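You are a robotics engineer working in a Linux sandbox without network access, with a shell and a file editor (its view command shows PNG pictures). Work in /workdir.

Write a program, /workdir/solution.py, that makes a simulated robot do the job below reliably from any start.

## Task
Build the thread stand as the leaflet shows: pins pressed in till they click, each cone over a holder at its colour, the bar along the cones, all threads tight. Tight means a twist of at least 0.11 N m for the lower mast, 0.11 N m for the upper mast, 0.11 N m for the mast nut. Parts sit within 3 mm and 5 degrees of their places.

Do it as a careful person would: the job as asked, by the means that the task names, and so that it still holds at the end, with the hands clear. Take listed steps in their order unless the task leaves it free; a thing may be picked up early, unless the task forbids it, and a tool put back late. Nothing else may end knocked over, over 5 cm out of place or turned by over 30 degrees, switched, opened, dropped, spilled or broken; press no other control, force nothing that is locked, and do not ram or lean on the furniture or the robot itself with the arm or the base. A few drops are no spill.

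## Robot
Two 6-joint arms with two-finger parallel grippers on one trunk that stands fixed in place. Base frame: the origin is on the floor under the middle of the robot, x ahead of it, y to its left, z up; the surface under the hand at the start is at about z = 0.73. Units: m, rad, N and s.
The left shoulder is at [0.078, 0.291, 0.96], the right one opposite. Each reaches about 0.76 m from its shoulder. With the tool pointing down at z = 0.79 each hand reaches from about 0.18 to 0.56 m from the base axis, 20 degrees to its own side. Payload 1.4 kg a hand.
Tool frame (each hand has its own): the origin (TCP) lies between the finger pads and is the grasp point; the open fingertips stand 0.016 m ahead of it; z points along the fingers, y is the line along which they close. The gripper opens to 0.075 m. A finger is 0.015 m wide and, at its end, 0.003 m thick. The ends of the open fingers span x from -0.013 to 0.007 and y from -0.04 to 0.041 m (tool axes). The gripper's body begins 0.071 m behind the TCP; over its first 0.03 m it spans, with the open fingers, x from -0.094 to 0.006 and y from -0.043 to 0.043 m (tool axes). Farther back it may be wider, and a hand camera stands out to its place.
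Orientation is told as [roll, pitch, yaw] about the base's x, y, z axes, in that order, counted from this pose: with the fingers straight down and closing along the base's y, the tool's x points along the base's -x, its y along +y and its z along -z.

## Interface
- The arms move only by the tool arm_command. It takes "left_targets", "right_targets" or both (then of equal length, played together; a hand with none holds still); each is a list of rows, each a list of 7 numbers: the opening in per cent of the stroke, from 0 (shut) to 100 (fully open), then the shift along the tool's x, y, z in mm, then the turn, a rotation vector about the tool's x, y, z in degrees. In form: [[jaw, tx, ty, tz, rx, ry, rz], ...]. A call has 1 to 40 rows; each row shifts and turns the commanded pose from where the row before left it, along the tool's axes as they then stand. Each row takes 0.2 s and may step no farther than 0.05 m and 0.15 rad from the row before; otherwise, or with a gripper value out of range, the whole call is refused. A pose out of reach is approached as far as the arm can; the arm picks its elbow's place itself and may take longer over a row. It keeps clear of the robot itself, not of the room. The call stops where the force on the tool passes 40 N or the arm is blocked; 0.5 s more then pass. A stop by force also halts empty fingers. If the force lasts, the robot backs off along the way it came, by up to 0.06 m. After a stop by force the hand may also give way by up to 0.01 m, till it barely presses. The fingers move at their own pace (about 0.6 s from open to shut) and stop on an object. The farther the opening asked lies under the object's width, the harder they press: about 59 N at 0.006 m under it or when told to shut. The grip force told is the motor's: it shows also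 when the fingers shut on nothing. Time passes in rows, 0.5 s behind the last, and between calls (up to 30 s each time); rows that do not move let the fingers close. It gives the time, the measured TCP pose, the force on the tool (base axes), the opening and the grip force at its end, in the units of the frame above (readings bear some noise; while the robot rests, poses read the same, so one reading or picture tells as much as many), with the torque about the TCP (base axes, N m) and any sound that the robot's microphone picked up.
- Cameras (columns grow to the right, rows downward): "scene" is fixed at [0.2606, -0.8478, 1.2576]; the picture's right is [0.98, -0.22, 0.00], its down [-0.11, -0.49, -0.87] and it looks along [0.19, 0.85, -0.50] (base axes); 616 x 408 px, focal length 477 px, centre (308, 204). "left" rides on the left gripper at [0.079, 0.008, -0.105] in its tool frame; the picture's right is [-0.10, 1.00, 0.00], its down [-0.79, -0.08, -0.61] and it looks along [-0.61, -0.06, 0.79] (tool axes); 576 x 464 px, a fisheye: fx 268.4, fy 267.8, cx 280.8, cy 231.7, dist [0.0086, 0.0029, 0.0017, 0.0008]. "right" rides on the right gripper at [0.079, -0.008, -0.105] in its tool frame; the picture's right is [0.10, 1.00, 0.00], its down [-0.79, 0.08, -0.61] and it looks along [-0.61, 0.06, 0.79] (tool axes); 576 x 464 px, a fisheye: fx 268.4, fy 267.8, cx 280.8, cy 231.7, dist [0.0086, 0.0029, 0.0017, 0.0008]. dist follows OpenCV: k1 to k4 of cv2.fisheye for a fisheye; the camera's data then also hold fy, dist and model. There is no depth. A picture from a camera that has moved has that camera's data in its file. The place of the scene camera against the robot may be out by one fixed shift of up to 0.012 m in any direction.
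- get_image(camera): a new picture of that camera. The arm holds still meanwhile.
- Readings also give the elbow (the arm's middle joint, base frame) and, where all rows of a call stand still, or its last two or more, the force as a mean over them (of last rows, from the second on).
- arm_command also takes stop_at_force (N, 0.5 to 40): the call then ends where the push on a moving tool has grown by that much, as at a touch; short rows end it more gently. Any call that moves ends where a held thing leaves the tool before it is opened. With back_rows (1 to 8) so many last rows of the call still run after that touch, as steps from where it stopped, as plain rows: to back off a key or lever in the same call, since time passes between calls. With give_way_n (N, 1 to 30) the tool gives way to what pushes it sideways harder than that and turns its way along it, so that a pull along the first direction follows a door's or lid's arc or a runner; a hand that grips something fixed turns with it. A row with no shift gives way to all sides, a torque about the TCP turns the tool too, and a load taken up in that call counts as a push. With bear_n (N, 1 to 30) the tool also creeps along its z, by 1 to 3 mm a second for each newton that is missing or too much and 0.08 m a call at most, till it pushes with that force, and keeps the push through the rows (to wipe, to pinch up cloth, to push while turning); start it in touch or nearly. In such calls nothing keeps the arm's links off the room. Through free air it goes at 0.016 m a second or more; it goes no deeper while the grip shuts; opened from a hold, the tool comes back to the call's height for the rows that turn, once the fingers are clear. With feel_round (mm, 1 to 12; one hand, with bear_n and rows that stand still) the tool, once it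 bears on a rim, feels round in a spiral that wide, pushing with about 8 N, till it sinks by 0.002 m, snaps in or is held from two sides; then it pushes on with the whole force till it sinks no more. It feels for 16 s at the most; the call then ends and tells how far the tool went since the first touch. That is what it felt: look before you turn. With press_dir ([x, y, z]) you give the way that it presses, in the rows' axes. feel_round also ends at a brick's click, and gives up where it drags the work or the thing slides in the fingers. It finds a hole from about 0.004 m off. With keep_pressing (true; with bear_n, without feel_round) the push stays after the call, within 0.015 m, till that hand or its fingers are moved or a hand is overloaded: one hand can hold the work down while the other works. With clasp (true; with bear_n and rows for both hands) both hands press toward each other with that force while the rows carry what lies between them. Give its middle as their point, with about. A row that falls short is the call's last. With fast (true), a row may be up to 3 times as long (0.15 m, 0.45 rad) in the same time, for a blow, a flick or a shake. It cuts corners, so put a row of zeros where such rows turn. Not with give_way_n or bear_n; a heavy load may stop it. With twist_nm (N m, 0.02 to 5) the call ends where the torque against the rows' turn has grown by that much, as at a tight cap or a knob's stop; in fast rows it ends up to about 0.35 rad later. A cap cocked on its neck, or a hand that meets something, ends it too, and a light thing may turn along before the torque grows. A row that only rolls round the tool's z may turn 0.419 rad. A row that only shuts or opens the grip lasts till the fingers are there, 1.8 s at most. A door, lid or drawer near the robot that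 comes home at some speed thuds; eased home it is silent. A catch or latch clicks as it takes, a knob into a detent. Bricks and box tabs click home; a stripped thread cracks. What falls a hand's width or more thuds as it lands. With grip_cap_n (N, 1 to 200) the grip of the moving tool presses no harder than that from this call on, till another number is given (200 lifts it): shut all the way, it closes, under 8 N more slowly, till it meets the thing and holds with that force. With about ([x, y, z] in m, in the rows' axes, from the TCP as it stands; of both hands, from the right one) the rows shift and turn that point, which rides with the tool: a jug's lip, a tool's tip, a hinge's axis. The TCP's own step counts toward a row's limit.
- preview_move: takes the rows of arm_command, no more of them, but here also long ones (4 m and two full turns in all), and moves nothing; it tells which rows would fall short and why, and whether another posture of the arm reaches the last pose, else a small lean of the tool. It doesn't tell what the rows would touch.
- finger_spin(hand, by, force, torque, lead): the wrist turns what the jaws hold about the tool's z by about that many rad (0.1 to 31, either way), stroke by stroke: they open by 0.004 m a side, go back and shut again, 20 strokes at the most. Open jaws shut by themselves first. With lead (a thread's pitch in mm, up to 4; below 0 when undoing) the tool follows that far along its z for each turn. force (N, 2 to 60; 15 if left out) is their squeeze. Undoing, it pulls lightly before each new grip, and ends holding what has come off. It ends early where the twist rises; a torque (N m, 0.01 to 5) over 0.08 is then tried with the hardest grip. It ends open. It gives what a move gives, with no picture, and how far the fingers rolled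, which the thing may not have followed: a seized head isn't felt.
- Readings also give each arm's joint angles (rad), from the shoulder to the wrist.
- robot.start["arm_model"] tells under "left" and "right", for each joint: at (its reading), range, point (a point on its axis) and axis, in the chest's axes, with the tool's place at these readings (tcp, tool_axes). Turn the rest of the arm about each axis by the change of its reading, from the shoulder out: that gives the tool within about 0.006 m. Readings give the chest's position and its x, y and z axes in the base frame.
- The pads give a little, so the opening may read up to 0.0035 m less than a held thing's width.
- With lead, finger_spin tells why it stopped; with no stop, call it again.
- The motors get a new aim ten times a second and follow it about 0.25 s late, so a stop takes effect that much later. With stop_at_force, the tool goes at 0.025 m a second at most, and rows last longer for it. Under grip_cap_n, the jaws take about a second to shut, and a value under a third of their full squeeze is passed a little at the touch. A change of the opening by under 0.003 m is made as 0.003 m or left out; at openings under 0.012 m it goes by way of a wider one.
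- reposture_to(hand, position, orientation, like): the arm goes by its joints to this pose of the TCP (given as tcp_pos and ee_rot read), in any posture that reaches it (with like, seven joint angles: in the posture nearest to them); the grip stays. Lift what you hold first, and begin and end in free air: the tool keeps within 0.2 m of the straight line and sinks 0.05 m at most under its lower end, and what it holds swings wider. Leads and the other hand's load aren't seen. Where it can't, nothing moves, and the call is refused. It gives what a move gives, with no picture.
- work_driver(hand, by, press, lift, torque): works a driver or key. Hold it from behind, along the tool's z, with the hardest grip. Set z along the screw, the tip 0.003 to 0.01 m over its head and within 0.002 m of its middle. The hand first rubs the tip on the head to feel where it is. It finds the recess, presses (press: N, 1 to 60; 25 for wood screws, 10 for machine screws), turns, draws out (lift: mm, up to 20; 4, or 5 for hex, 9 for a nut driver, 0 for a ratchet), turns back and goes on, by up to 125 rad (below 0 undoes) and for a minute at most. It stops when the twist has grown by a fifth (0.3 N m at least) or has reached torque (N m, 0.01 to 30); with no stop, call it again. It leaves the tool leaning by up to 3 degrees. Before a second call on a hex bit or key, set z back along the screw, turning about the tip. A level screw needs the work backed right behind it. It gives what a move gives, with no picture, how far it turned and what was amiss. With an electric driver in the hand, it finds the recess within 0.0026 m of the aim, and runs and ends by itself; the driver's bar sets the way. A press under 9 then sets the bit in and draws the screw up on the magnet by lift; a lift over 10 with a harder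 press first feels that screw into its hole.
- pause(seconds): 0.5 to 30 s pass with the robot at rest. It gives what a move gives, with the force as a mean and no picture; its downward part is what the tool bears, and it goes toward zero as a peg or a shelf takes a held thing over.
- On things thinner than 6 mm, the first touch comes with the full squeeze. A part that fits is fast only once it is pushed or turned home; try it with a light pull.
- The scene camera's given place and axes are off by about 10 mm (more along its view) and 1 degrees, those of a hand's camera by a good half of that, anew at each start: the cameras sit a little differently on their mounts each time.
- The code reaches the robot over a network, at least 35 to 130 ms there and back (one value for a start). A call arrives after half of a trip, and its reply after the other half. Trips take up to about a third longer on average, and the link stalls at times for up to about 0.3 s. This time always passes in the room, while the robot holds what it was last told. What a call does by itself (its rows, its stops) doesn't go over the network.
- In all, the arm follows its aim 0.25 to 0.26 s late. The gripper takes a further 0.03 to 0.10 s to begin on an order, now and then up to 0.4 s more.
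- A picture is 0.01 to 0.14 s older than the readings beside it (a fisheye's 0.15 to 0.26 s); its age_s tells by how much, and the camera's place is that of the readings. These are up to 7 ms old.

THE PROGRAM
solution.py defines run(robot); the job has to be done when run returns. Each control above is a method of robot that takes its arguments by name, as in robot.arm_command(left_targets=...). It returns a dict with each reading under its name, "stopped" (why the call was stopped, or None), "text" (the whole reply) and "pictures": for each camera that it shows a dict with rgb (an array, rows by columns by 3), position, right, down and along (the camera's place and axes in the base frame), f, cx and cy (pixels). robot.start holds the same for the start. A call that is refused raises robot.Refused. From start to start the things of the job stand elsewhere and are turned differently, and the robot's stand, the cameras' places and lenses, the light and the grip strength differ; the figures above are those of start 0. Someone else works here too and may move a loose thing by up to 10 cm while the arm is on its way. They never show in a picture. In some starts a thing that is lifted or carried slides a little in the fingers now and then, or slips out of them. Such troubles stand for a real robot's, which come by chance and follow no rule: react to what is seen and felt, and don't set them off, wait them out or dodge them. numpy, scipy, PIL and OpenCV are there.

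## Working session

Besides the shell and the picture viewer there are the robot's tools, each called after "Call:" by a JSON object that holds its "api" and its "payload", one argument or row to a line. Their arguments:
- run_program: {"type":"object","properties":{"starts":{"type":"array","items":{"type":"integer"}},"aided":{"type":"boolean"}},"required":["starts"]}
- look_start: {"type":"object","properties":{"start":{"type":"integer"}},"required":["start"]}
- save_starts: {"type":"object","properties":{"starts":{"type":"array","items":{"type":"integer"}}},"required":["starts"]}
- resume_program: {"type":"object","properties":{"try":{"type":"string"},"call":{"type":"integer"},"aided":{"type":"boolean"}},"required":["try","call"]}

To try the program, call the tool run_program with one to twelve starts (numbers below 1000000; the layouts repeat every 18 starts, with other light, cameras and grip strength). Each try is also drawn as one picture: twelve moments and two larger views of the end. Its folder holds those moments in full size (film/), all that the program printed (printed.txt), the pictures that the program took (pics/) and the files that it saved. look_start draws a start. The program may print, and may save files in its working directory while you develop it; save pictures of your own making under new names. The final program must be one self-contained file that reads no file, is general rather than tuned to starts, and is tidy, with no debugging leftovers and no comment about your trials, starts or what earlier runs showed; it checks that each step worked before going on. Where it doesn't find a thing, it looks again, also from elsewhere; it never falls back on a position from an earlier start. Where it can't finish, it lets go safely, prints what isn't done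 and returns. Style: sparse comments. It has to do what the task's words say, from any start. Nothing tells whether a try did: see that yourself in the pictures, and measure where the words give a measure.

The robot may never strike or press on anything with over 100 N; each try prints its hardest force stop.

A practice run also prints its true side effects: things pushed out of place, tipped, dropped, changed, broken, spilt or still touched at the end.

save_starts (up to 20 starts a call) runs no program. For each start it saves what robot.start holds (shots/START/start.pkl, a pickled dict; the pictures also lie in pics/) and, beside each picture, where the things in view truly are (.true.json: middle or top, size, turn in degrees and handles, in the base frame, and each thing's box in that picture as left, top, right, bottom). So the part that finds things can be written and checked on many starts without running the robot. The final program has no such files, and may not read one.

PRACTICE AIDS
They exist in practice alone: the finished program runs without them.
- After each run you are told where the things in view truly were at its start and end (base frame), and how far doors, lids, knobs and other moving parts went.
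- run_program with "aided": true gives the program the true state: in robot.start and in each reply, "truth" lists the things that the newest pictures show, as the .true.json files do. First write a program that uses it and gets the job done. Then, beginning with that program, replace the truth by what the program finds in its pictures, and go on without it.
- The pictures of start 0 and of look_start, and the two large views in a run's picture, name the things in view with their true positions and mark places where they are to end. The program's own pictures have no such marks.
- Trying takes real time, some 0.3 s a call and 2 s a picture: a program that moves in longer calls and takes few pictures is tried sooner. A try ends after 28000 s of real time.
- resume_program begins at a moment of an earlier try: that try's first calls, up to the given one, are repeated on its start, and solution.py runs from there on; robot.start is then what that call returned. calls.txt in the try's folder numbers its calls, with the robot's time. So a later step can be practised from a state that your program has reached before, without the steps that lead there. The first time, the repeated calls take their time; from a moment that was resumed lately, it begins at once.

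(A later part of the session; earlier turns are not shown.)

```bash
cd /workdir && cat src/70_handle.py src/75_haul.py
```

```text
# ---------------------------------------------------------------- picking and placing

Plan = namedtuple("Plan", "merit arm thing grip heading")
TILTS = (0.35, 0.5, 0.62, 0.74, 0.86, 0.98)
LOW_TILTS = (0.17, 0, -0.15, -0.3, -0.45)


def nominal_grip(shape, tilt):
    hold = HOLDS[shape]
    return inv(tool_pose((-hold.back, 0, hold.height), 0, tilt))


def hand_pose(grip, p, heading):
    """The hand's pose that stands a part at p."""
    return flat(p[0], p[1], heading, p[2]) @ inv(grip)


def clear_height(shape):
    """How far the hand has to rise for its fingers to be over a part."""
    return shape.height - HOLDS[shape].height + 0.032


def hover(shape, seat):
    """How far over its seat a part is brought; a long one may have slid down in the fingers on the way."""
    return seat.entry - seat.z + (0.015 if shape in (BAR, NUT, HOLDER) else 0.027)


def seated(base, seat):
    return base @ shift(seat.x, AXIS_Y, seat.z)


class Handler(Worker):
    def loose(self, name):
        return [t for t in self.things if t.name == name and t.seat is None]

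    def headings(self, arm, shape, T):
        if shape is BAR:
            return [yaw_of(T), yaw_of(T) + math.pi]
        return arm.bearing(T[:3, 3]) + np.arange(-90, 91, 15) * DEG

    def approach(self, room, grip, p, headings, rise):
        """The merit of the best heading for the hand at a part that stands at p and over it, and that heading."""
        best, arm = (-np.inf, None), room.arm
        for heading in sorted(headings, key=lambda h: abs(wrap(h - arm.bearing(p)))):
            merit = 1 - 0.15 * abs(wrap(heading - arm.bearing(p)))
            if merit < best[0]:
                break
            ends = [arm.solve(raised(hand_pose(grip, p, heading), dz), 0.07) for dz in (rise, 0.008, 0)]
            if any(q is None for q in ends):
                continue
            gaps = room.clearance([*np.linspace(ends[0], ends[1], int(rise / 0.02) + 2), ends[2]])
            merit -= max(1 - gaps[:-1].min() / 0.014, 0) + max(0.9 - ends[0][2], 0)
            if min(gaps[:-1].min() - 0.004, gaps[-1]) > (-0.005 if arm.held else 0) and merit > best[0]:
                best = (merit, heading)
        return best

    def swing(self, room, grip, p):
        """The headings, clockwise, through which the hand can turn a part that stands at p."""
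        arm, ends = room.arm, []
        for way in (1, -1):
            turn = -0.1
            while turn < 1.15:
                q = arm.solve(hand_pose(grip, p, arm.bearing(p) + way * (turn + 0.1)), 0.1)
                if q is None or room.clearance(q)[0] < 0.008:
                    break
                turn += 0.1
            ends.append(arm.bearing(p) + way * turn)
        return ends

    def room_at(self, arm, thing, p, **hand):
        """The room for a hand with a part at p, without the part and what it is fitted onto."""
        mates = [t for t in self.things if t.seat is not None and t.shape is not CONE and norm((t.p - p)[:2]) < 0.01]
        room = self.room(arm, [thing, *mates], **{"alone": True, "width": HOLDS[thing.shape].gape, "load": False, **hand})
        return room.plus([Thing(t.name, BAR, raised(t.T, -0.01)) for t in mates if t.shape is BAR and t is not thing])

    def placing(self, arm, thing, grip, goal, rise):
        """The merit of setting a part down at the pose goal, and the heading for it."""
        room = self.room_at(arm, thing, goal[:3, 3])
        merit, heading = self.approach(room, grip, goal[:3, 3], self.headings(arm, thing.shape, goal), rise)
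        if heading is not None and thing.shape in THREADED and goal[2, 3] > TABLE + PLATE:
            first, last = self.swing(room, grip, goal[:3, 3])
            merit = merit - max(1.8 - (first - last), 0) if first - last > 0.6 else -np.inf
        return merit, heading

    def plan(self, things, goal=None, rise=0.03):
        """The best way to take one of these parts to the pose goal (with None: just to take it)."""
        best = Plan(-np.inf, None, None, None, None)
        for arm, tilt in itertools.product(self.arms, TILTS + LOW_TILTS):
            shape, merit = things[0].shape, 1 - 0.5 * tilt if tilt in TILTS else 0.45 + 0.3 * tilt
            grip = nominal_grip(shape, tilt)
            near = [t for t in things if arm.span(t.p) < 0.74]
            if arm.held or not near or merit + 1 < best.merit:
                continue
            if goal is not None:
                merit += self.placing(arm, things[0], grip, goal, rise)[0] - 1
            for thing in near:
                if merit + 1 > best.merit:
                    value, heading = self.approach(self.room_at(arm, thing, thing.p), grip, thing.p,
                                                   self.headings(arm, shape, thing.T), clear_height(shape))
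                    if merit + value > best.merit:
                        best = Plan(merit + value, arm, thing, grip, heading)
        return best

    def sight(self, thing, view):
        """Where a resting thing is, as the hand that took this view sees it."""
        fit = self.refit(thing, view)
        if fit.score < 0.5:
            wide = self.refit(thing, view, 0.009, 0.05)
            fit = wide if wide.score > fit.score + 0.1 else fit
        dev_fit(self, "sight", thing, view, fit)  #dev
        if fit.score < 0.3:
            raise Trouble(f"the {thing.name} isn't where it was")
        return fit.T

    def grasp(self, plan):
        _, arm, thing, grip, heading = plan
        shape, hold = thing.shape, HOLDS[thing.shape]
        arm.jaw = hold.gape
        self.visit(arm, raised(hand_pose(grip, thing.p, heading), clear_height(shape)))
        view = self.look(arm)
        self.check_things(view)
        T = self.sight(thing, view)
        if shape is BAR:
            heading += wrap(yaw_of(T) - heading, math.pi)
        thing.T = flat(*T[:2, 3], heading, T[2, 3])
        T = thing.T @ inv(grip)
        arm.slide(raised(T, 0.004))
        if arm.settle(T, 0.0013, tries=8, upright=0.8) > 0.005:
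            raise Trouble(f"the {arm.name} hand doesn't get to the {thing.name}")
        arm.set_jaw(0)
        dev_note(self, "gripped", arm.width * 1000, arm.squeeze, untwist(inv(T) @ arm.T) * MM)  #dev
        if not arm.holds(shape):
            arm.set_jaw(hold.gape)
            raise Trouble(f"the fingers missed the {thing.name}")
        found = inv(arm.T) @ thing.T
        pitch = untwist(found @ inv(grip))[4]
        arm.held, arm.grip = thing, pose(rotv([0, pitch, 0]) @ grip[:3, :3], found[:3, 3] * (1, 0, 1))
        return view

    def pick(self, plan):
        self.grasp(plan)
        self.emptied.add(plan.thing.slot)
        plan.arm.slide(raised(plan.arm.T, 0.035 if plan.thing.shape is PIN else 0.028), learn=False)

    def fit_held(self, arm, view, grip, slide=0.0008, turn=0.012):
        """Fits the held part near a grip; the other hand's view comes with a doubt of its own, which is left out again."""
        A, T = adjoint(inv(grip)), arm.T @ grip
        cov = A @ spread(0.001, 0.0005, 0.001, 0.004, turn, 0.004) @ A.T + spread(0, 0, slide, 0, 0, 0)
        total = cov + camera_doubt(view, T, 0.0015, 0.004) * (view.arm is not arm)
        fit = Fit([view], [arm.held], T, total)
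        fit.grip = grip @ twist(cov @ np.linalg.solve(total, untwist(inv(T) @ fit.T)))
        return fit

    def side_view(self, arm):
        """The other hand's picture of the held part, taken along the line on which the fingers close."""
        other, across = self.other(arm), yaw_of(arm.T @ pose(DOWN)) + math.pi / 2
        q = None if other.held else self.vantage(other, arm.held, lambda way: abs(math.cos(way - across)))
        if q is None:
            return None
        self.go(other, q)
        view = self.look(other)
        self.rest(other, arm.q)
        return view

    def regard_held(self, arm, view, doubtful=False):
        """Measures how the part sits in the fingers; if it may have slid or turned, the other hand looks as well."""
        thing, grip = arm.held, arm.grip
        best = self.fit_held(arm, view, grip)
        slid = max((self.fit_held(arm, view, grip @ shift(0, 0, -way), 0.003) for way in (0.007, 0.014, 0.021, 0.028)),
                   key=lambda fit: fit.merit)
        dev_fit(self, "held %.1f %.1f" % (slid.merit - best.merit, (inv(grip) @ slid.grip)[2, 3] * 1000), thing, view, best)  #dev
        if slid.merit > best.merit + 2 + 0.03 * best.count:
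            best, doubtful = slid, True
        side = self.side_view(arm) if doubtful or best.score < 0.35 else None
        if side:
            pairs = []
            for way, pitch in itertools.product((-0.006, 0, 0.008, 0.016, 0.024), (-0.36, -0.24, -0.12, 0, 0.12, 0.24, 0.36)):
                far = self.fit_held(arm, side, twist([0, 0, 0, 0, pitch, 0]) @ grip @ shift(0, 0, -way), 0.003, 0.05)
                pairs.append((far.merit - abs(way) / 0.012 - abs(pitch) / 0.15, far))
            pairs = [(merit + near.merit, far, near) for merit, far in sorted(pairs, key=lambda pair: -pair[0])[:6]
                     for near in [self.fit_held(arm, view, far.grip, 0.002, 0.008)]]
            _, far, near = max(pairs, key=lambda pair: pair[0])
            dev_fit(self, "side", thing, side, far)  #dev
            dev_fit(self, "again", thing, view, near)  #dev
            if far.score > 0.4 and far.share > 0.4 and near.score > 0.35:
                best = near
        if best.score > 0.25:
            arm.grip = best.grip
            thing.T = arm.T @ arm.grip

    def release(self, arm):
        thing = arm.held
        thing.T = arm.T @ arm.grip
        arm.held = None
        arm.set_jaw(HOLDS[thing.shape].gape)
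        self.back_off(arm, clear_height(thing.shape))

    def back_off(self, arm, rise):
        start, ahead = arm.T, unit(arm.T[:3, 2] * LEVEL)
        for way in (UP, UP - 0.4 * ahead, UP - ahead, -start[:3, 2]):
            path = [arm.solve(shift(*(share * rise * way)) @ start, 0.05) for share in (0.25, 0.5, 0.75, 1)]
            if path[-1] is not None:
                return arm.follow([q for q in path if q is not None], 0.012)
        return arm.follow([arm.q + arm.kin.sign * (0, -2 * rise, 0, 0, 0, 0)], 0.012)

    def put_down(self, arm, goal):
        """Stands the held part on the table."""
        thing, p = arm.held, goal[:3, 3]
        heading = self.placing(arm, thing, arm.grip, goal, 0.03)[1]
        if heading is None:
            raise Trouble(f"the {thing.name} can't be put down there")
        self.visit(arm, hand_pose(arm.grip, p + 0.03 * UP, heading))
        self.regard_held(arm, self.look(arm))
        arm.slide(hand_pose(arm.grip, p + 0.003 * UP, heading))
        arm.slide(hand_pose(arm.grip, p - 0.002 * UP, heading), 0.003, push=(arm.grip[:3, 3], -1.5 * UP))
        self.release(arm)
        thing.T = flat(*thing.p[:2], yaw_of(thing.T))
        thing.T = rested(self.sight(thing, self.look(arm)), thing.T)

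    def on_table(self, X, margin=0.0):
        """Whether points lie within the ground on which things were found."""
        return np.array([cv2.pointPolygonTest(self.ground, (float(x), float(y)), True) >= margin
                         for x, y in np.reshape(X, (-1, 3))[:, :2]]).reshape(np.shape(X)[:-1])

    def free_spots(self, thing, wish, keep_free=()):
        """Poses on the table with room for a part, the nearest to wish first."""
        solids = Solids([t for t in self.things if t is not thing] + list(keep_free) + CHEST)
        grid = np.mgrid[0.2:0.7:0.025, -0.5:0.5:0.025].reshape(2, -1).T
        grid = np.c_[grid, np.full(len(grid), TABLE)]
        grid = grid[self.on_table(grid) & (solids.distance(grid + 0.008 * UP) > 0.03)]
        balls = thing.shape.balls[thing.shape.balls[:, 2] < 0.02]
        for p in grid[np.argsort(norm((grid - wish)[:, :2], axis=1))]:
            for yaw in np.arange(12) * 15 * DEG if thing.shape is BAR else [0]:
                T = flat(*p[:2], yaw)
                X = tf(T, balls[:, :3])
                if (solids.distance(X) - balls[:, 3]).min() > 0.025 and self.on_table(X[::5], -0.02).all():
                    yield T

    def prospect(self, thing, spot, seat=None):
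        """The merit of taking a part from the pose spot to its seat, with the stand as it will be by then."""
        known, was, held = self.things, thing.T, [arm.held for arm in self.arms]
        site, earlier = self.base.T if self.site is None else self.site, list(SEATS)[:list(SEATS).index(thing.shape)]
        self.things = [t for t in known if t is not self.base and t.shape not in earlier]
        self.things += [Thing("base", self.base.shape, site)]
        self.things += [Thing("part", shape, seated(site, s), np.eye(4)) for shape in earlier for s in SEATS[shape]]
        thing.T, self.left.held, self.right.held = spot, None, None
        if seat or thing.shape in (BAR, NUT):
            seat = seat or SEATS[thing.shape][0]
            merit = self.plan([thing], seated(site, seat), hover(thing.shape, seat)).merit
        else:
            merit = self.plan([thing]).merit - 0.2
        self.things, thing.T, (self.left.held, self.right.held) = known, was, held
        return merit

    def set_aside(self, thing, wish, keep_free=(), seat=None):
        """Moves a part to a free spot near wish from which it can later be taken to its seat."""
        holder = [arm for arm in self.arms if arm.held is thing]
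        if not holder and self.plan([thing]).arm is None:
            raise Trouble(f"the {thing.name} is out of reach")
        best, judged = (-np.inf, None, None), []
        for spot in self.free_spots(thing, wish, keep_free):
            ends = tf(spot, np.outer((-1, 1), (thing.shape.radius, 0, 0)))
            if any(norm(ends - other, axis=1).max() < 0.04 for other in judged):
                continue
            judged.append(ends)
            if holder:
                there = Plan(self.placing(holder[0], thing, holder[0].grip, spot, 0.03)[0], holder[0], thing, None, None)
            else:
                there = self.plan([thing], spot)
            if there.merit + 0.6 > best[0]:
                best = max(best, (min(self.prospect(thing, spot, seat), there.merit + 0.6), there, spot), key=lambda b: b[0])
            if best[0] > 1.3 - 0.03 * len(judged) or len(judged) > 80:
                break
        merit, there, spot = best
        dev_note(self, "aside", thing.name, merit, len(judged), spot is not None and (spot[:3, 3], yaw_of(spot), there.arm.name))  #dev
        if spot is None:
            raise Trouble(f"there is no free spot for the {thing.name}")
        if not holder:
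            self.pick(there)
        self.put_down(there.arm, spot)

    def empty_hands(self):
        for arm in self.arms:
            if arm.held:
                self.set_aside(arm.held, arm.T[:3, 3])


# ---------------------------------------------------------------- bringing the base within reach

Site = namedtuple("Site", "cost legs sweep bar in_way")


class Hauler(Handler):
    def stud(self, T=None):
        return tf(self.base.T if T is None else T, (0, AXIS_Y, BOSS))

    def bar_spots(self):
        """Where the bar is, and where else it might lie in front of the base, with the cost of moving it there."""
        for bar in self.loose("thread guide bar"):
            yield 0, bar
            for x, y, yaw in itertools.product(np.arange(0.26, 0.5, 0.015), np.arange(-8, 8) * 0.02, range(70, 111, 10)):
                spot = Thing(bar.name, BAR, flat(x, y, yaw * DEG))
                if self.on_table(tf(spot.T, BAR.core / 2), -0.005).all() and self.on_table(tf(spot.T, BAR.core), -0.03).all():
                    yield 1 + abs(y) + 0.003 * abs(yaw - 90), spot

    def ways_in(self):
        """Ways to draw the base nearer, straight or sideways first: their legs and the ground that they sweep."""
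        start = self.base.T
        yield [], [self.base]
        for x, y in itertools.product(np.arange(0.43, start[0, 3], 0.01), np.arange(-16, 13) * 0.01):
            T = flat(x, y, yaw_of(start))
            if self.on_table(tf(T, corners(-0.18, 0.18, -0.04, 0.04, 0)), -0.01).all():
                for legs in [[T]] + [[flat(start[0, 3], y, yaw_of(start)), T]] * int(abs(y - start[1, 3]) > 0.03):
                    yield legs, [Thing("way", self.base.shape, a + s * (b - a)) for a, b in zip([start] + legs, legs)
                                 for s in np.linspace(0.15, 1, 6 // len(legs))]

    def sites(self, reluctance):
        """Places for the base and the bar, best first; each move that they take costs."""
        others = [t for t in self.things if t is not self.base and t.shape is not BAR]
        owner = np.repeat(np.arange(len(others)), [len(t.shape.balls) for t in others])
        feet = np.vstack([tf(t.T, t.shape.balls[:, :3]) for t in others]) * LEVEL + (TABLE + 0.01) * UP
        radii = np.hstack([t.shape.balls[:, 3] for t in others])
        margin = np.minimum(0.02, Solids([self.base]).distance(feet) - radii - 0.002)
        fixed = {k for k, t in enumerate(others) if t.shape not in (NUT, HOLDER, CONE)}

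        def touched(ground, margin):
            return set(owner[Solids(ground).distance(feet) - radii < margin])

        spots = [(moves, spot, touched([spot], 0.02) if moves else set()) for moves, spot in self.bar_spots()]
        spots = [spot for spot in spots if not spot[2] & fixed]
        along = np.outer(np.linspace(-0.15, 0.15, 11), (1, 0, 0)) + 0.01 * UP
        X = np.array([tf(spot.T, along) for _, spot, _ in spots]).reshape(-1, len(along), 3)
        options = []
        for legs, sweep in self.ways_in():
            in_way, stud = touched(sweep, margin), self.stud(sweep[-1].T)
            if in_way & fixed:
                continue
            left, right = (arm.span(stud) for arm in self.arms)
            cost = max(left - 0.48, 0) + max(right - 0.5, 0) + 3 * max(left - 0.53, 0) + 0.02 * norm(stud - self.stud())
            gaps = Solids(sweep).distance(X)
            free = np.flatnonzero((gaps.min(1) > 0.028) & (gaps[:, 3:8].min(1) > 0.045))
            for moves, spot, more in [spots[k] for k in free] if spots else [(0, None, set())]:
                moves += len(in_way | more) + 1.5 * len(legs)
                options.append(Site(cost + reluctance * moves, legs, sweep, spot, [others[k] for k in in_way | more]))
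        return sorted(options, key=lambda site: site.cost)

    def stud_grip(self, arm, way):
        """The best way for an arm to take the base by its stud and draw it along way: merit, arm, grip, heading."""
        room, p, best = self.room(arm, [self.base], alone=True, width=0.03), self.stud(), (-np.inf, arm, None, None)
        for tilt, aside in itertools.product(TILTS, np.arange(-45, 46, 15) * DEG):
            grip = inv(shift(0, 0, 0.0075) @ tool_pose((0, 0, 0), 0, tilt) @ shift(0, 0, -0.007))
            heading = arm.bearing(p) + aside
            if 1 - tilt > best[0]:
                merit = min(self.approach(room, grip, p + s * way, [heading], 0.035)[0] for s in (0, 0.5, 1)) - tilt
                best = max(best, (merit, arm, grip, heading), key=lambda option: option[0])
        return best

    def haul(self, way):
        """Draws the base a short way by its stud, lifting some of its weight."""
        merit, arm, grip, heading = max((self.stud_grip(arm, way) for arm in self.arms), key=lambda option: option[0])
        if merit == -np.inf:
            raise Trouble("the base is out of reach")
        arm.jaw = 0.03
        self.visit(arm, hand_pose(grip, self.stud() + 0.035 * UP, heading))
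        view = self.look(arm)
        self.check_things(view)
        frame = self.sight(self.base, view)
        start, point = self.stud(frame), tf(grip, (0, 0, 0.0075))
        arm.slide(hand_pose(grip, start + 0.004 * UP, heading))
        arm.settle(hand_pose(grip, start, heading), 0.0012, upright=1)
        arm.set_jaw(0)
        pull, moved = 9.0, np.zeros(3)
        for _ in range(40):
            rest = way - moved
            if norm(rest) < 0.008 or not 0.004 < arm.width < 0.012:
                break
            step = unit(rest) * min(norm(rest), 0.015)
            ran = arm.bear(hand_pose(grip, start + moved + step, heading), point, pull * (unit(rest) + 0.7 * UP))
            before, moved = moved, (tf(arm.T @ grip, (0, 0, 0)) - start) * LEVEL
            pull = float(np.clip(pull + 1.5 * (1 - (moved - before) @ step / (step @ step)), 3, 17)) if ran else 6.0
            dev_note(self, "pull %.1f" % pull, moved * 1000, (tf(arm.T @ grip, (0, 0, 0)) - start)[2] * 1000, arm.force, arm.width)  #dev
        arm.set_jaw(0.03)
        self.move_base(shift(*moved) @ frame)
        self.back_off(arm, 0.06)
        self.move_base(self.sight(self.base, self.look(arm)))

    def choose_site(self):
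        """The best site for which the parts in the way can be taken and the bar can be got to its spot."""
        known, merits = self.things, {}
        for site in self.sites(0.015 * (1 + self.attempt)):
            merits.update({t: self.plan([t]).merit for t in site.in_way if t not in merits})
            if any(merits[t] < 0.3 for t in site.in_way):
                continue
            if site.bar is None or site.bar in known:
                return site._replace(sweep=site.sweep + [site.bar] * bool(site.bar), bar=None)
            if site.bar not in merits and len(merits) < 60:
                self.things = [t for t in known if t not in site.in_way]
                merits[site.bar] = self.plan(self.loose(site.bar.name), site.bar.T).merit
                self.things = known
            if merits.get(site.bar, 0) > 0.4:
                return site._replace(sweep=site.sweep + [site.bar])
        return Site(0, [], [], None, [])

    def draw_in(self):
        """Clears the way and draws the base to where both hands can work on it."""
        self.empty_hands()
        _, legs, ground, spot, in_way = self.choose_site()
        self.site = legs[-1] if legs else None
        dev_note(self, "site", [T[:2, 3] for T in legs], [a.span(self.stud(self.site)) for a in self.arms], spot is not None and (spot.p, yaw_of(spot.T)), [t.name for t in in_way])  #dev
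        for thing in sorted(in_way, key=lambda t: -t.shape.height):
            self.set_aside(thing, thing.p, ground)
        if spot:
            plan = self.plan(self.loose(spot.name), spot.T)
            if plan.arm is None:
                raise Trouble("the bar can't be moved out of the base's way")
            self.pick(plan)
            self.put_down(plan.arm, spot.T)
        for T, _ in itertools.product(legs, range(4)):
            way = self.stud(T) - self.stud()
            if norm(way) > 0.015:
                self.haul(way / math.ceil(norm(way) / 0.13))

    def look_ahead(self):
        """Moves the parts that the stand would shut off by the time they are needed."""
        self.site = None
        for thing in [t for t in self.things if t.shape in (HOLDER, CONE, BAR, NUT) and t.seat is None]:
            later = self.prospect(thing, thing.T)
            if later < 0.4 and self.plan([thing]).merit > later + 0.7:
                self.set_aside(thing, thing.p)
```

```bash
cd /workdir && cat src/80_build.py dev/aid.py
```

```text
# ---------------------------------------------------------------- the job

class Mating:
    """A held part at its mate. Heights count from origin, which lies on the mate's axis under the base."""

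    def __init__(self, arm, origin, heading):
        self.arm, self.origin, self.heading, self.spot = arm, origin, heading, np.zeros(3)

    @property
    def foot(self):
        return self.arm.grip[:3, 3]

    @property
    def place(self):
        return tf(self.arm.T, self.foot) - self.origin

    def at(self, z):
        return hand_pose(self.arm.grip, self.origin + self.spot + z * UP, self.heading)

    def press(self, z, force):
        self.arm.bear(self.at(z), self.foot, -force * UP)


class Builder(Hauler):
    turned = 0.0

    def frame_in(self, view):
        """The base's pose as the hand that took this view sees it, if enough of it shows."""
        fit = self.refit(self.base, view, 0.002, 0.01)
        return fit.T if fit.score > 0.3 else self.base.T

    def mating(self, arm, frame, seat, heading):
        if arm.held.shape is BAR:
            heading += wrap(yaw_of(frame) - heading, math.pi)
        return Mating(arm, tf(frame, (seat.x, AXIS_Y, seat.entry)) - seat.entry * UP, heading)

    def sight_seat(self, arm, seat, heading, doubtful):
        """Looks at the held part and at the stand."""
        view = self.look(arm)
        self.regard_held(arm, view, doubtful)
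        self.cover(view)
        return self.mating(arm, self.sight(self.base, view), seat, heading)

    def offer(self, arm, seat):
        """Brings the held part onto its mate, trying the likeliest spots in turn till it sinks."""
        thing, over = arm.held, hover(arm.held.shape, seat)
        goal, force = seated(self.base.T, seat), 6.5 if arm.held.shape is PIN else 4.3
        heading = self.placing(arm, thing, arm.grip, goal, over)[1]
        if heading is None:
            self.set_aside(thing, self.handy(), seat=seat)
            raise Trouble(f"the {thing.name} has to be taken anew")
        axes = rotv([0, 0, heading])[:, :2]
        peek = axes[:, 1] * 0.035 * (thing.shape is BAR) * (1 if arm is self.right else -1)
        self.visit(arm, hand_pose(arm.grip, goal[:3, 3] + over * UP + peek, heading))

        grid = np.mgrid[-0.007:0.0071:0.0005, -0.005:0.0051:0.0005].reshape(2, -1).T
        chance = np.exp(-0.5 * ((grid / (0.002, 0.0012)) ** 2).sum(1))
        catch = 1 / (1 + (norm(grid[:, None] - grid, axis=-1) / seat.play) ** 6)
        aim, drift, sunk = np.zeros(2), np.array([-0.0005, 0]), seat.entry - 0.003
        mating, tried = None, 0
        for attempt in range(14):
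            if mating is None:
                mating = self.sight_seat(arm, seat, heading, attempt + self.attempt > 0)
                mating.spot = axes @ (aim - drift)
                arm.slide(mating.at(seat.entry + 0.009), learn=attempt == 0)
            mating.spot = axes @ (aim - drift)
            arm.slide(mating.at(seat.entry + 0.0035))
            arm.settle(mating.at(seat.entry + 0.0025), min(0.4 * seat.play, 0.002), mating.foot, tries=4)
            arm.slide(mating.at(seat.entry - max(seat.play, 0.002)), 0.002, learn=False)
            for push in (0.6 * force, force):
                if sunk < mating.place[2] < seat.entry + 0.005:
                    mating.press(sunk, push)
            there, mating.spot = mating.place @ axes, mating.place * LEVEL
            dev_note(self, "peck", attempt, aim * 1000, there * 1000, (mating.place[2] - seat.entry) * 1000, arm.force[2])  #dev
            if mating.place[2] < sunk and norm(there) < seat.play + 0.008:
                return mating
            if mating.place[2] < seat.entry + 0.003 and norm(there - aim) < 0.006:
                chance *= 1 - 0.85 * catch[norm(grid - there, axis=1).argmin()]
                drift += 0.3 * (there - aim)
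                aim, tried = grid[(catch @ chance).argmax()], tried + 1
                if tried % 4:
                    arm.slide(mating.at(seat.entry + 0.005), learn=False)
                    continue
            arm.slide(mating.at(max(mating.place[2], seat.entry) + 0.014), learn=False)
            mating = None
        raise Trouble(f"the {thing.name} doesn't find its place")

    def handy(self):
        return self.stud() - (0.15, 0, 0)

    def on_mate(self, thing, seat):
        x, y, z = tf(inv(self.base.T), thing.p)
        return math.hypot(x - seat.x, y - AXIS_Y) < 0.006 + seat.play and seat.z - 0.005 < z < seat.entry - 0.003

    def bring(self, name, seat):
        """Gets a part of this name into a hand and onto its mate."""
        goal, rise = seated(self.base.T, seat), hover(KINDS[name].shape, seat)
        for arm in self.arms:
            if arm.held and arm.held.name == name:
                return self.offer(arm, seat)
            if arm.held:
                self.set_aside(arm.held, self.handy())
        parts = self.loose(name)
        if not parts:
            raise Trouble(f"the {name} isn't in sight")
        begun = [t for t in parts if self.on_mate(t, seat)]
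        plan = self.plan(begun or parts, goal, rise)
        dev_note(self, "plan", plan.merit, plan.arm and (plan.arm.name, plan.thing.name, lean_of(plan.grip @ pose(DOWN)), plan.heading))  #dev
        if plan.merit < 0.3 and not begun and parts[0].shape not in FAST:
            part = max(parts, key=lambda t: self.plan([t]).merit)
            self.set_aside(part, (part.p + self.handy()) / 2, seat=seat)
            plan = self.plan([part], goal, rise)
        if plan.arm is None:
            raise Trouble(f"the {name} can't be taken to its place")
        if not begun:
            self.turned = 0.0
            self.pick(plan)
            return self.offer(plan.arm, seat)
        view = self.grasp(plan)
        if plan.thing.shape not in (CONE, BAR):
            return Mating(plan.arm, plan.thing.p * LEVEL + TABLE * UP, plan.heading)
        plan.arm.slide(raised(plan.arm.T, 0.005), 0.004, learn=False)
        return self.mating(plan.arm, self.frame_in(view), seat, plan.heading)

    def press_in(self, mating):
        for force in (9, 12, 14, 16, 18, 21, 24):
            mating.press(mating.place[2] - 0.002, force)
            dev_note(self, "press", force, mating.place * 1000, mating.arm.force)  #dev
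            if "snap" in mating.arm.text or "click" in mating.arm.text:
                return
        raise Trouble("a pin doesn't click in")

    def screw_on(self, mating, seat):
        """Turns the held part clockwise, stroke by stroke, till it is tight. Ends with the fingers open round it."""
        arm, thing = mating.arm, mating.arm.held
        thread, gape = THREADED[thing.shape], HOLDS[thing.shape].across + 0.018
        mating.press(seat.z + thread, 4)
        dev_note(self, "on thread", (mating.place[2] - seat.z) * 1000)  #dev
        p, grip, before = mating.origin + mating.place, arm.grip @ shift(0, 0, -0.002 * (thing.shape is NUT)), self.turned
        first, last = self.swing(self.room_at(arm, thing, p, alone=False, width=gape), grip, p)
        middle, stops = (first + last) / 2, 0

        def heading():
            return middle + wrap(yaw_of(arm.T @ grip) - middle)

        def arc(end, sink):
            begin = heading()
            return arm.postures([hand_pose(grip, p - sink * UP, h)
                                 for h in np.linspace(begin, end, int(abs(end - begin) / 0.12) + 2)[1:]])

        while stops < 2:
            if self.turned - before > thread / PITCH + 2.5:
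                raise Trouble(f"the {thing.name} doesn't get tight")
            begin, sink = heading(), min(self.turned * PITCH, 0.004) - min(before * PITCH, 0.004)
            ran = arm.follow(arc(last, sink + 0.002 * (thing.shape is NUT and self.turned == before)), 0.03,
                             push=(grip[:3, 3], -1.0 * UP), twist_nm=TWIST)
            stroke = begin - heading()
            self.turned += max(stroke, 0) / (2 * math.pi)
            stops = 0 if ran or "torque grew" not in arm.text else stops + 1 if stroke < 0.35 else 1
            if not ran or self.turned - before < 0.6: dev_note(self, "stroke %.2f %.2f" % (stroke, self.turned), ran, arm.moment, arm.force, (tf(arm.T @ grip, (0, 0, 0)) - p) * 1000)  #dev
            arm.set_jaw(gape)
            back = [first, max(middle + 0.25, min(heading(), first)), middle][stops]
            arm.follow(arc(back, sink), 0.04)
            if stops < 2:
                arm.settle(hand_pose(grip, p - sink * UP, back), 0.003 if thing.shape is NUT else 0.004, tries=4, upright=1)
                arm.set_jaw(0)
        if self.turned < thread / PITCH - 1.2:
            raise Trouble(f"the {thing.name} jams on its thread")

    def let_down(self, mating, seat):
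        """Lowers a part to its seat; a cone has play there, and is let go just over it with its axis on the pin's."""
        arm, cone = mating.arm, mating.arm.held.shape is CONE
        if cone:
            mating.spot = np.zeros(3)
        arm.slide(mating.at(seat.z + 0.004), 0.006, learn=cone)
        if cone:
            arm.settle(mating.at(seat.z + 0.002), 0.0006, mating.foot)
        for force, slack in ((2, 0.0035 if cone else -1), (4, 0.0035 if cone else 0.002)):
            if mating.place[2] > seat.z + slack:
                mating.press(seat.z - 0.001, force)
        dev_note(self, "down", (mating.place - seat.z * UP) * 1000, arm.force)  #dev

    def examine(self, thing, view, seat):
        """How well a part shows at its seat, and how far it is off: along the table and turned."""
        T = self.frame_in(view) @ seat
        cov = level_spread(T, 0.002, 0.0003, 0.003, 0.05)
        fit = Fit([view], [thing], T, cov + camera_doubt(view, T, 0.0003, 0.001))
        off = untwist(inv(T) @ fit.T)
        dev_fit(self, "left %s" % (off * MM), thing, view, fit)  #dev
        return fit.score, off

    def mount(self, name, seat):
        """One step of the leaflet."""
        shape, place = KINDS[name].shape, seated(np.eye(4), seat)
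        if any(t.name == name and t.seat is not None and np.allclose(t.seat, place) for t in self.things):
            return
        self.pending = name, seat
        for tries_left in (2, 1, 0):
            mating = self.bring(name, seat)
            arm, thing = mating.arm, mating.arm.held
            if shape in FAST and inv(arm.grip)[2, 3] > HOLDS[shape].height + 0.012:
                mating.press(seat.z + 0.004, 4)
                self.release(arm)
                thing.T = flat(*mating.origin[:2], 0, thing.p[2])
                mating = self.bring(name, seat)
                arm = mating.arm
            if shape is PIN:
                self.press_in(mating)
            elif shape in THREADED:
                self.screw_on(mating, seat)
            else:
                self.let_down(mating, seat)
            self.release(arm)
            thing.T = self.base.T @ place
            self.base.shape.filled |= {k for k, x in enumerate(STATIONS) if x == seat.x}
            score, off = self.examine(thing, self.look(arm), place)
            if score < 0.25 or shape is HOLDER and norm(off[:2]) > 0.004:
                raise Trouble(f"the {name} isn't seen in its place")
            if not tries_left or not (shape is CONE and norm(off[:2]) > 0.0018 or shape is BAR and abs(off[5]) > 2 * DEG):
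                break
            thing.T = thing.T @ flat(off[0], off[1], off[5], 0)
        thing.seat, self.pending = place, None
        self.move_base(self.base.T)

    def steps(self):
        """The leaflet's steps in their order; in each row the places farthest from the parts come first."""
        leftward = sorted(range(4), key=lambda k: tf(self.base.T, (STATIONS[k], 0, 0))[1])
        return [*(("spool pin", SEATS[PIN][k]) for k in leftward),
                ("lower mast", SEATS[LOWER][0]), ("upper mast", SEATS[UPPER][0]),
                *(("cone holder", SEATS[HOLDER][k]) for k in leftward),
                *((f"{self.base.shape.order[k]} thread cone", SEATS[CONE][k]) for k in leftward[::-1]),
                ("thread guide bar", SEATS[BAR][0]), ("mast nut", SEATS[NUT][0])]

    def stand_back(self):
        """Gets the hands out of whatever they were doing; a part that isn't on its mate stays in its hand."""
        for arm in self.arms:
            if arm.held:
                arm.held.T = arm.T @ arm.grip
            if arm.held and (arm.jaw or self.pending and self.on_mate(arm.held, self.pending[1])):
                self.release(arm)
            elif self.room(arm).clearance(arm.q)[0] < 0.02:
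                if not arm.held and arm.jaw < 0.02:
                    arm.set_jaw(min(arm.width + 0.02, STROKE))
                self.back_off(arm, 0.05)

    def persist(self, action, *arguments):
        """Does a step; after any trouble it stands back, looks at everything anew and tries again."""
        for self.attempt in range(6):
            try:
                if self.attempt:
                    self.stand_back()
                    if self.ground is not None:
                        self.take_stock()
                return action(*arguments)
            except Trouble as trouble:
                print(f"Trouble: {trouble}.")
                dev_trouble(self)  #dev
        raise Trouble("trying again didn't help")

    def get_bearings(self):
        self.find_base()
        self.calibrate(6, 3)
        self.take_stock()

    def finish(self):
        self.stand_back()
        self.empty_hands()
        for arm in self.arms:
            self.rest(arm)

    def build(self):
        """Gives the parts that could not be fitted."""
        todo = None
        try:
            self.persist(self.get_bearings)
            dev_mark(self, "bearings")  #dev
            with contextlib.suppress(Trouble):
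                self.persist(self.draw_in)
            dev_mark(self, "drawn")  #dev
            self.persist(self.calibrate, 5, 1.5)
            self.persist(self.take_stock)
            with contextlib.suppress(Trouble):
                self.persist(self.look_ahead)
            todo = self.steps()
            while todo:
                dev_mark(self, "s%d" % (16 - len(todo)), todo[0][0])  #dev
                self.persist(self.mount, *todo[0])
                todo.pop(0)
        except Trouble as trouble:
            print(f"Giving up: {trouble}.")
        try:
            self.finish()
        except Trouble as trouble:
            print(f"The hands are not at rest: {trouble}.")
        return ["all parts"] if todo is None else [name for name, _ in todo]


def run(robot):
    robot = Proxy(robot)  #dev
    left = Builder(robot).build()
    print("Not fitted: " + ", ".join(left) + "." if left else "The thread stand is built.")
import pickle, os, time, sys
np.set_printoptions(precision=2,suppress=True,linewidth=200)
MM=np.r_[[1e3]*3,[1/DEG]*3]
class Proxy:
    """counts calls, keeps the truth"""
    def __init__(s,robot,n=0): s.r=robot; s.n=n; s.start=robot.start; s.Refused=robot.Refused; s.truth=robot.start.get('truth',[]); s.last=None; s.known={}
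    def __getattr__(s,k):
        f=getattr(s.r,k)
        def g(**kw):
            s.n+=1; d=f(**kw); s.last=d
            with open('log.txt','a') as fh: fh.write(f"#{s.n} {k} "+str({a:(b if not a.endswith('targets') else len(b)) for a,b in kw.items()})+' '+(extra(d['text']) if k!='get_image' else '')+'\n')
            if (d.get('stopped') and 'torque grew' not in d['text']) or 'out of reach' in d['text']: print('#',s.n,extra(d['text'])[:260])
            if d.get('pictures'):
                s.truth=d.get('truth',[]); names={t['name'] for t in s.truth}
                s.known.update({(t['name'],tuple(t['centre'])):t for t in s.truth})
            if 'heard' in d['text'] and 'snap' not in d['text']: print('#',s.n,extra(d['text'])[:260])
            return d
        return g
def extra(text):
    keep=[l for l in text.split('\n') if not l.startswith(('left_','right_','chest','clock','left joints','right joints','stops so far'))]
    return ' | '.join(keep)
SH={'spool pin':PIN,'lower mast':LOWER,'upper mast':UPPER,'cone holder':HOLDER,'thread guide bar':BAR}
def truth_things(start):
    import json
    out=[]
    for t in start:
        n=t['name']; sh=CONE if 'thread cone' in n else Base() if 'base' in n else SH.get(n)
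        if sh is None: continue
        out.append(Thing(n,sh,flat(*t['centre'][:2],t['yaw']*DEG,t['foot_top_z'][0])))
    return out
def aided_world(w,layout=None):
    w.things=truth_things(layout or w.robot.start['truth'])
    w.base=[t for t in w.things if 'base' in t.name][0]; w.base.shape.order=COLOURS
    P=np.array([t.p for t in w.things if t.shape is PIN]); d=P[P[:,1].argmax()]-P[P[:,1].argmin()]
    w.things.append(Thing('pin rack',PIN_RACK,flat(*P.mean(0)[:2],math.atan2(d[1],d[0]))))
    P=np.array([t.p for t in w.things if t.shape in(LOWER,UPPER)]); d=P[1]-P[0]
    w.things.append(Thing('mast rack',MAST_RACK,flat(*P.mean(0)[:2],math.atan2(d[1],d[0]))))
    w.things.append(Thing('leaflet',Block(.1,.3,0,.22),flat(w.base.p[0]+.22,w.base.p[1]+.02)))
def regauge(w,B0):
    G=w.base.T@inv(B0); w.gauge=G
    for t in w.things:
        if t is not w.base: t.T=G@t.T
def overlay(view,items,name,scale=3,crop=None):
    im=cv2.resize(np.clip(view.img*1.3,0,255).astype(np.uint8)[...,::-1],None,fx=scale,fy=scale,interpolation=cv2.INTER_CUBIC)
    for k,s in enumerate(items):
        for u,v in s.uv: cv2.circle(im,(int((u+.5)*scale),int((v+.5)*scale)),1,[(0,255,0),(0,0,255),(255,0,255),(0,255,255)][k%4],-1)
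    if crop is not None:
        u,v=view.project(np.array(crop)); u=int(np.clip(u*scale,288,im.shape[1]-288)); v=int(np.clip(v*scale,232,im.shape[0]-232)); im=im[v-232:v+232,u-288:u+288]
    cv2.imwrite(name,im)
def checkpoint(w,name):
    r=w.robot; w.robot=None
    for a in w.arms: a.robot=None
    ims=[]
    class P(pickle.Pickler):
        def persistent_id(s,o):
            if isinstance(o,(Lathe,Tinted)):
                for k,v in globals().items():
                    if v is o: return 'G'+k
            if isinstance(o,np.ndarray) and o.size>100000 and o.dtype!=np.uint8: return 'N'
            if isinstance(o,type) and o.__name__ in globals() and globals()[o.__name__] is o and o.__module__==Thing.__module__: return 'G'+o.__name__
    with open(name+'.ck','wb') as f: P(f).dump((w.__dict__,r.n))
    w.robot=r
    for a in w.arms: a.robot=r
    print('checkpoint',name,'call',r.n,'real %.0f cpu %.0f'%(time.time()-T00,time.process_time()))
def restore(robot,path,cls):
    class U(pickle.Unpickler):
        def persistent_load(s,i): return None if i=='N' else globals()[i[1:]]
    d,n=U(open(path,'rb')).load(); w=cls.__new__(cls); w.__dict__.update(d); w.robot=Proxy(robot,n)
    for a in w.arms: a.robot=w.robot
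    for s in w.sightings: revive(s.view)
    return w
def true_of(w,name,near):
    L=[t for t in w.robot.truth if t['name']==name]
    if not L: return None
    return min(L,key=lambda t:norm(np.array(t['centre'])-near))
def st(a,tag): print(tag,'#',a.robot.n,a.T[:3,3]*1e3,'F',a.force,'w %.1f %.0f'%(a.width*1e3,a.squeeze),extra(a.text)[:200] if not a.stopped else '')

T00=time.time(); OVER=True
def fmt(x):
    if isinstance(x,(float,np.floating)): return '%.2f'%x
    return str(x)
def dev_note(w,*a): print('  #%d'%w.robot.n,*map(fmt,a))
def dev_fit(w,tag,thing,view,fit):
    tr=[t for t in w.robot.truth if t['name']==thing.name]
    tr=min(tr,key=lambda t:norm(np.array(t['centre'])-thing.p)) if tr else None
    print('  #%d'%w.robot.n,tag,thing.name,untwist(inv(thing.T)@fit.T)*MM,'score %.2f n %d share %.2f'%(fit.score,fit.count,fit.share),tr and (tr['centre'][:2],tr['foot_top_z'][0],tr['yaw'],tr['tilt']) or '')
    if OVER:
        os.makedirs('o',exist_ok=True); overlay(view,fit.sights(fit.T),'o/%03d_%s.jpg'%(w.robot.n,tag.split()[0]),2)
def hull_of(things):
    P=np.vstack([tf(t.T,t.shape.balls[:,:3])[:,:2] for t in things]); return cv2.convexHull(P.astype(np.float32))
def dev_steps(w,first=0,last=99):
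    for k,step in enumerate(w.steps()):
        if first<=k<=last:
            dev_mark(w,f's{k}',step[0]); w.persist(w.mount,*step)
def dev_mark(w,name,*a):
    print('\nMARK',name,*a,'t=%.0f'%(w.robot.last or {}).get('clock',0),end=' ')
    S=w.sightings
    if name[0]=='s': w.sightings=[]
    checkpoint(w,name); w.sightings=S
def dev_trouble(w):
    import traceback
    print('   at',' < '.join('%s:%d'%(f.name,f.lineno) for f in traceback.extract_tb(sys.exc_info()[2])[::-1]),'#',w.robot.n)
    w.robot.get_image(camera='scene')
    print('   truth',[(t['name'],t['centre'],t['tilt']) for t in w.robot.truth if t['tilt']>2])
def revive(v):
    rows, cols = np.indices(v.rgb.shape[:2])
    v.inside = np.hypot(cols - v.c[0], rows - v.c[1]) < 280
    v.inside[:3] = v.inside[-3:] = v.inside[:, :3] = v.inside[:, -3:] = False
    gain = 170 / max(np.percentile(v.rgb[v.inside], 90), 30)
    v.img = cv2.GaussianBlur(v.rgb.astype(np.float32) * np.float32(gain), (0, 0), 0.6); v.slopes={}; v.tinted=None
def dump(obj,name):
    class P(pickle.Pickler):
        def persistent_id(s,o):
            if isinstance(o,(Lathe,Tinted)):
                for k,v in globals().items():
                    if v is o: return 'G'+k
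            if isinstance(o,Proxy) or isinstance(o,np.ndarray) and o.size>100000 and o.dtype!=np.uint8: return 'N'
            if isinstance(o,type) and o.__name__ in globals() and globals()[o.__name__] is o and o.__module__==Thing.__module__: return 'G'+o.__name__
    with open(name,'wb') as f: P(f).dump(obj)
def undump(path):
    class U(pickle.Unpickler):
        def persistent_load(s,i): return None if i=='N' else globals()[i[1:]]
    return U(open(path,'rb')).load()
def dev_found(w,thing,score):
    tr=[t for t in getattr(w.robot,'known',{}).values() if t['name']==thing.name]
    e=min([norm(np.array(t['centre'][:2])-thing.p[:2]) for t in tr]+[9.999])
    print('   ',thing.name[:9],'%.2f'%score,thing.p*1e3//1,'%.0f'%(e*1e3),end=';')
import builtins
class Quiet:
    """keeps the tool's reply short: everything goes to log.out"""
    f=None
def print(*a,**k):
    if Quiet.f is None: Quiet.f=open('out.txt','a') if LIVE else sys.stdout
    builtins.print(*a,**{**k,"file":Quiet.f,"flush":True})
    if LIVE and a and str(a[0]).startswith(('Trouble','Giving','Not fit','The thread','The hands')): builtins.print(*a)
LIVE=sys.argv[0].endswith(('solution.py','robot_link.py'))

def dev_lag(a,path,commands,way,ran,learn):
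    load=a.cal.terms(a.q,0)[[1,2,3],[6,7,8]]
    with open('lag.pk','ab') as f: pickle.dump(dict(n=a.robot.n,arm=a.name,q0=path[0],goal=path[-1],q=a.q,cmd=commands[-1],way=way,ran=ran,learn=learn,load=load,held=a.held and a.held.name,lag=a.lag.copy(),F=a.force,rows=len(commands),by=sys._getframe(2).f_code.co_name,p=a.T[:3,3]),f)
```

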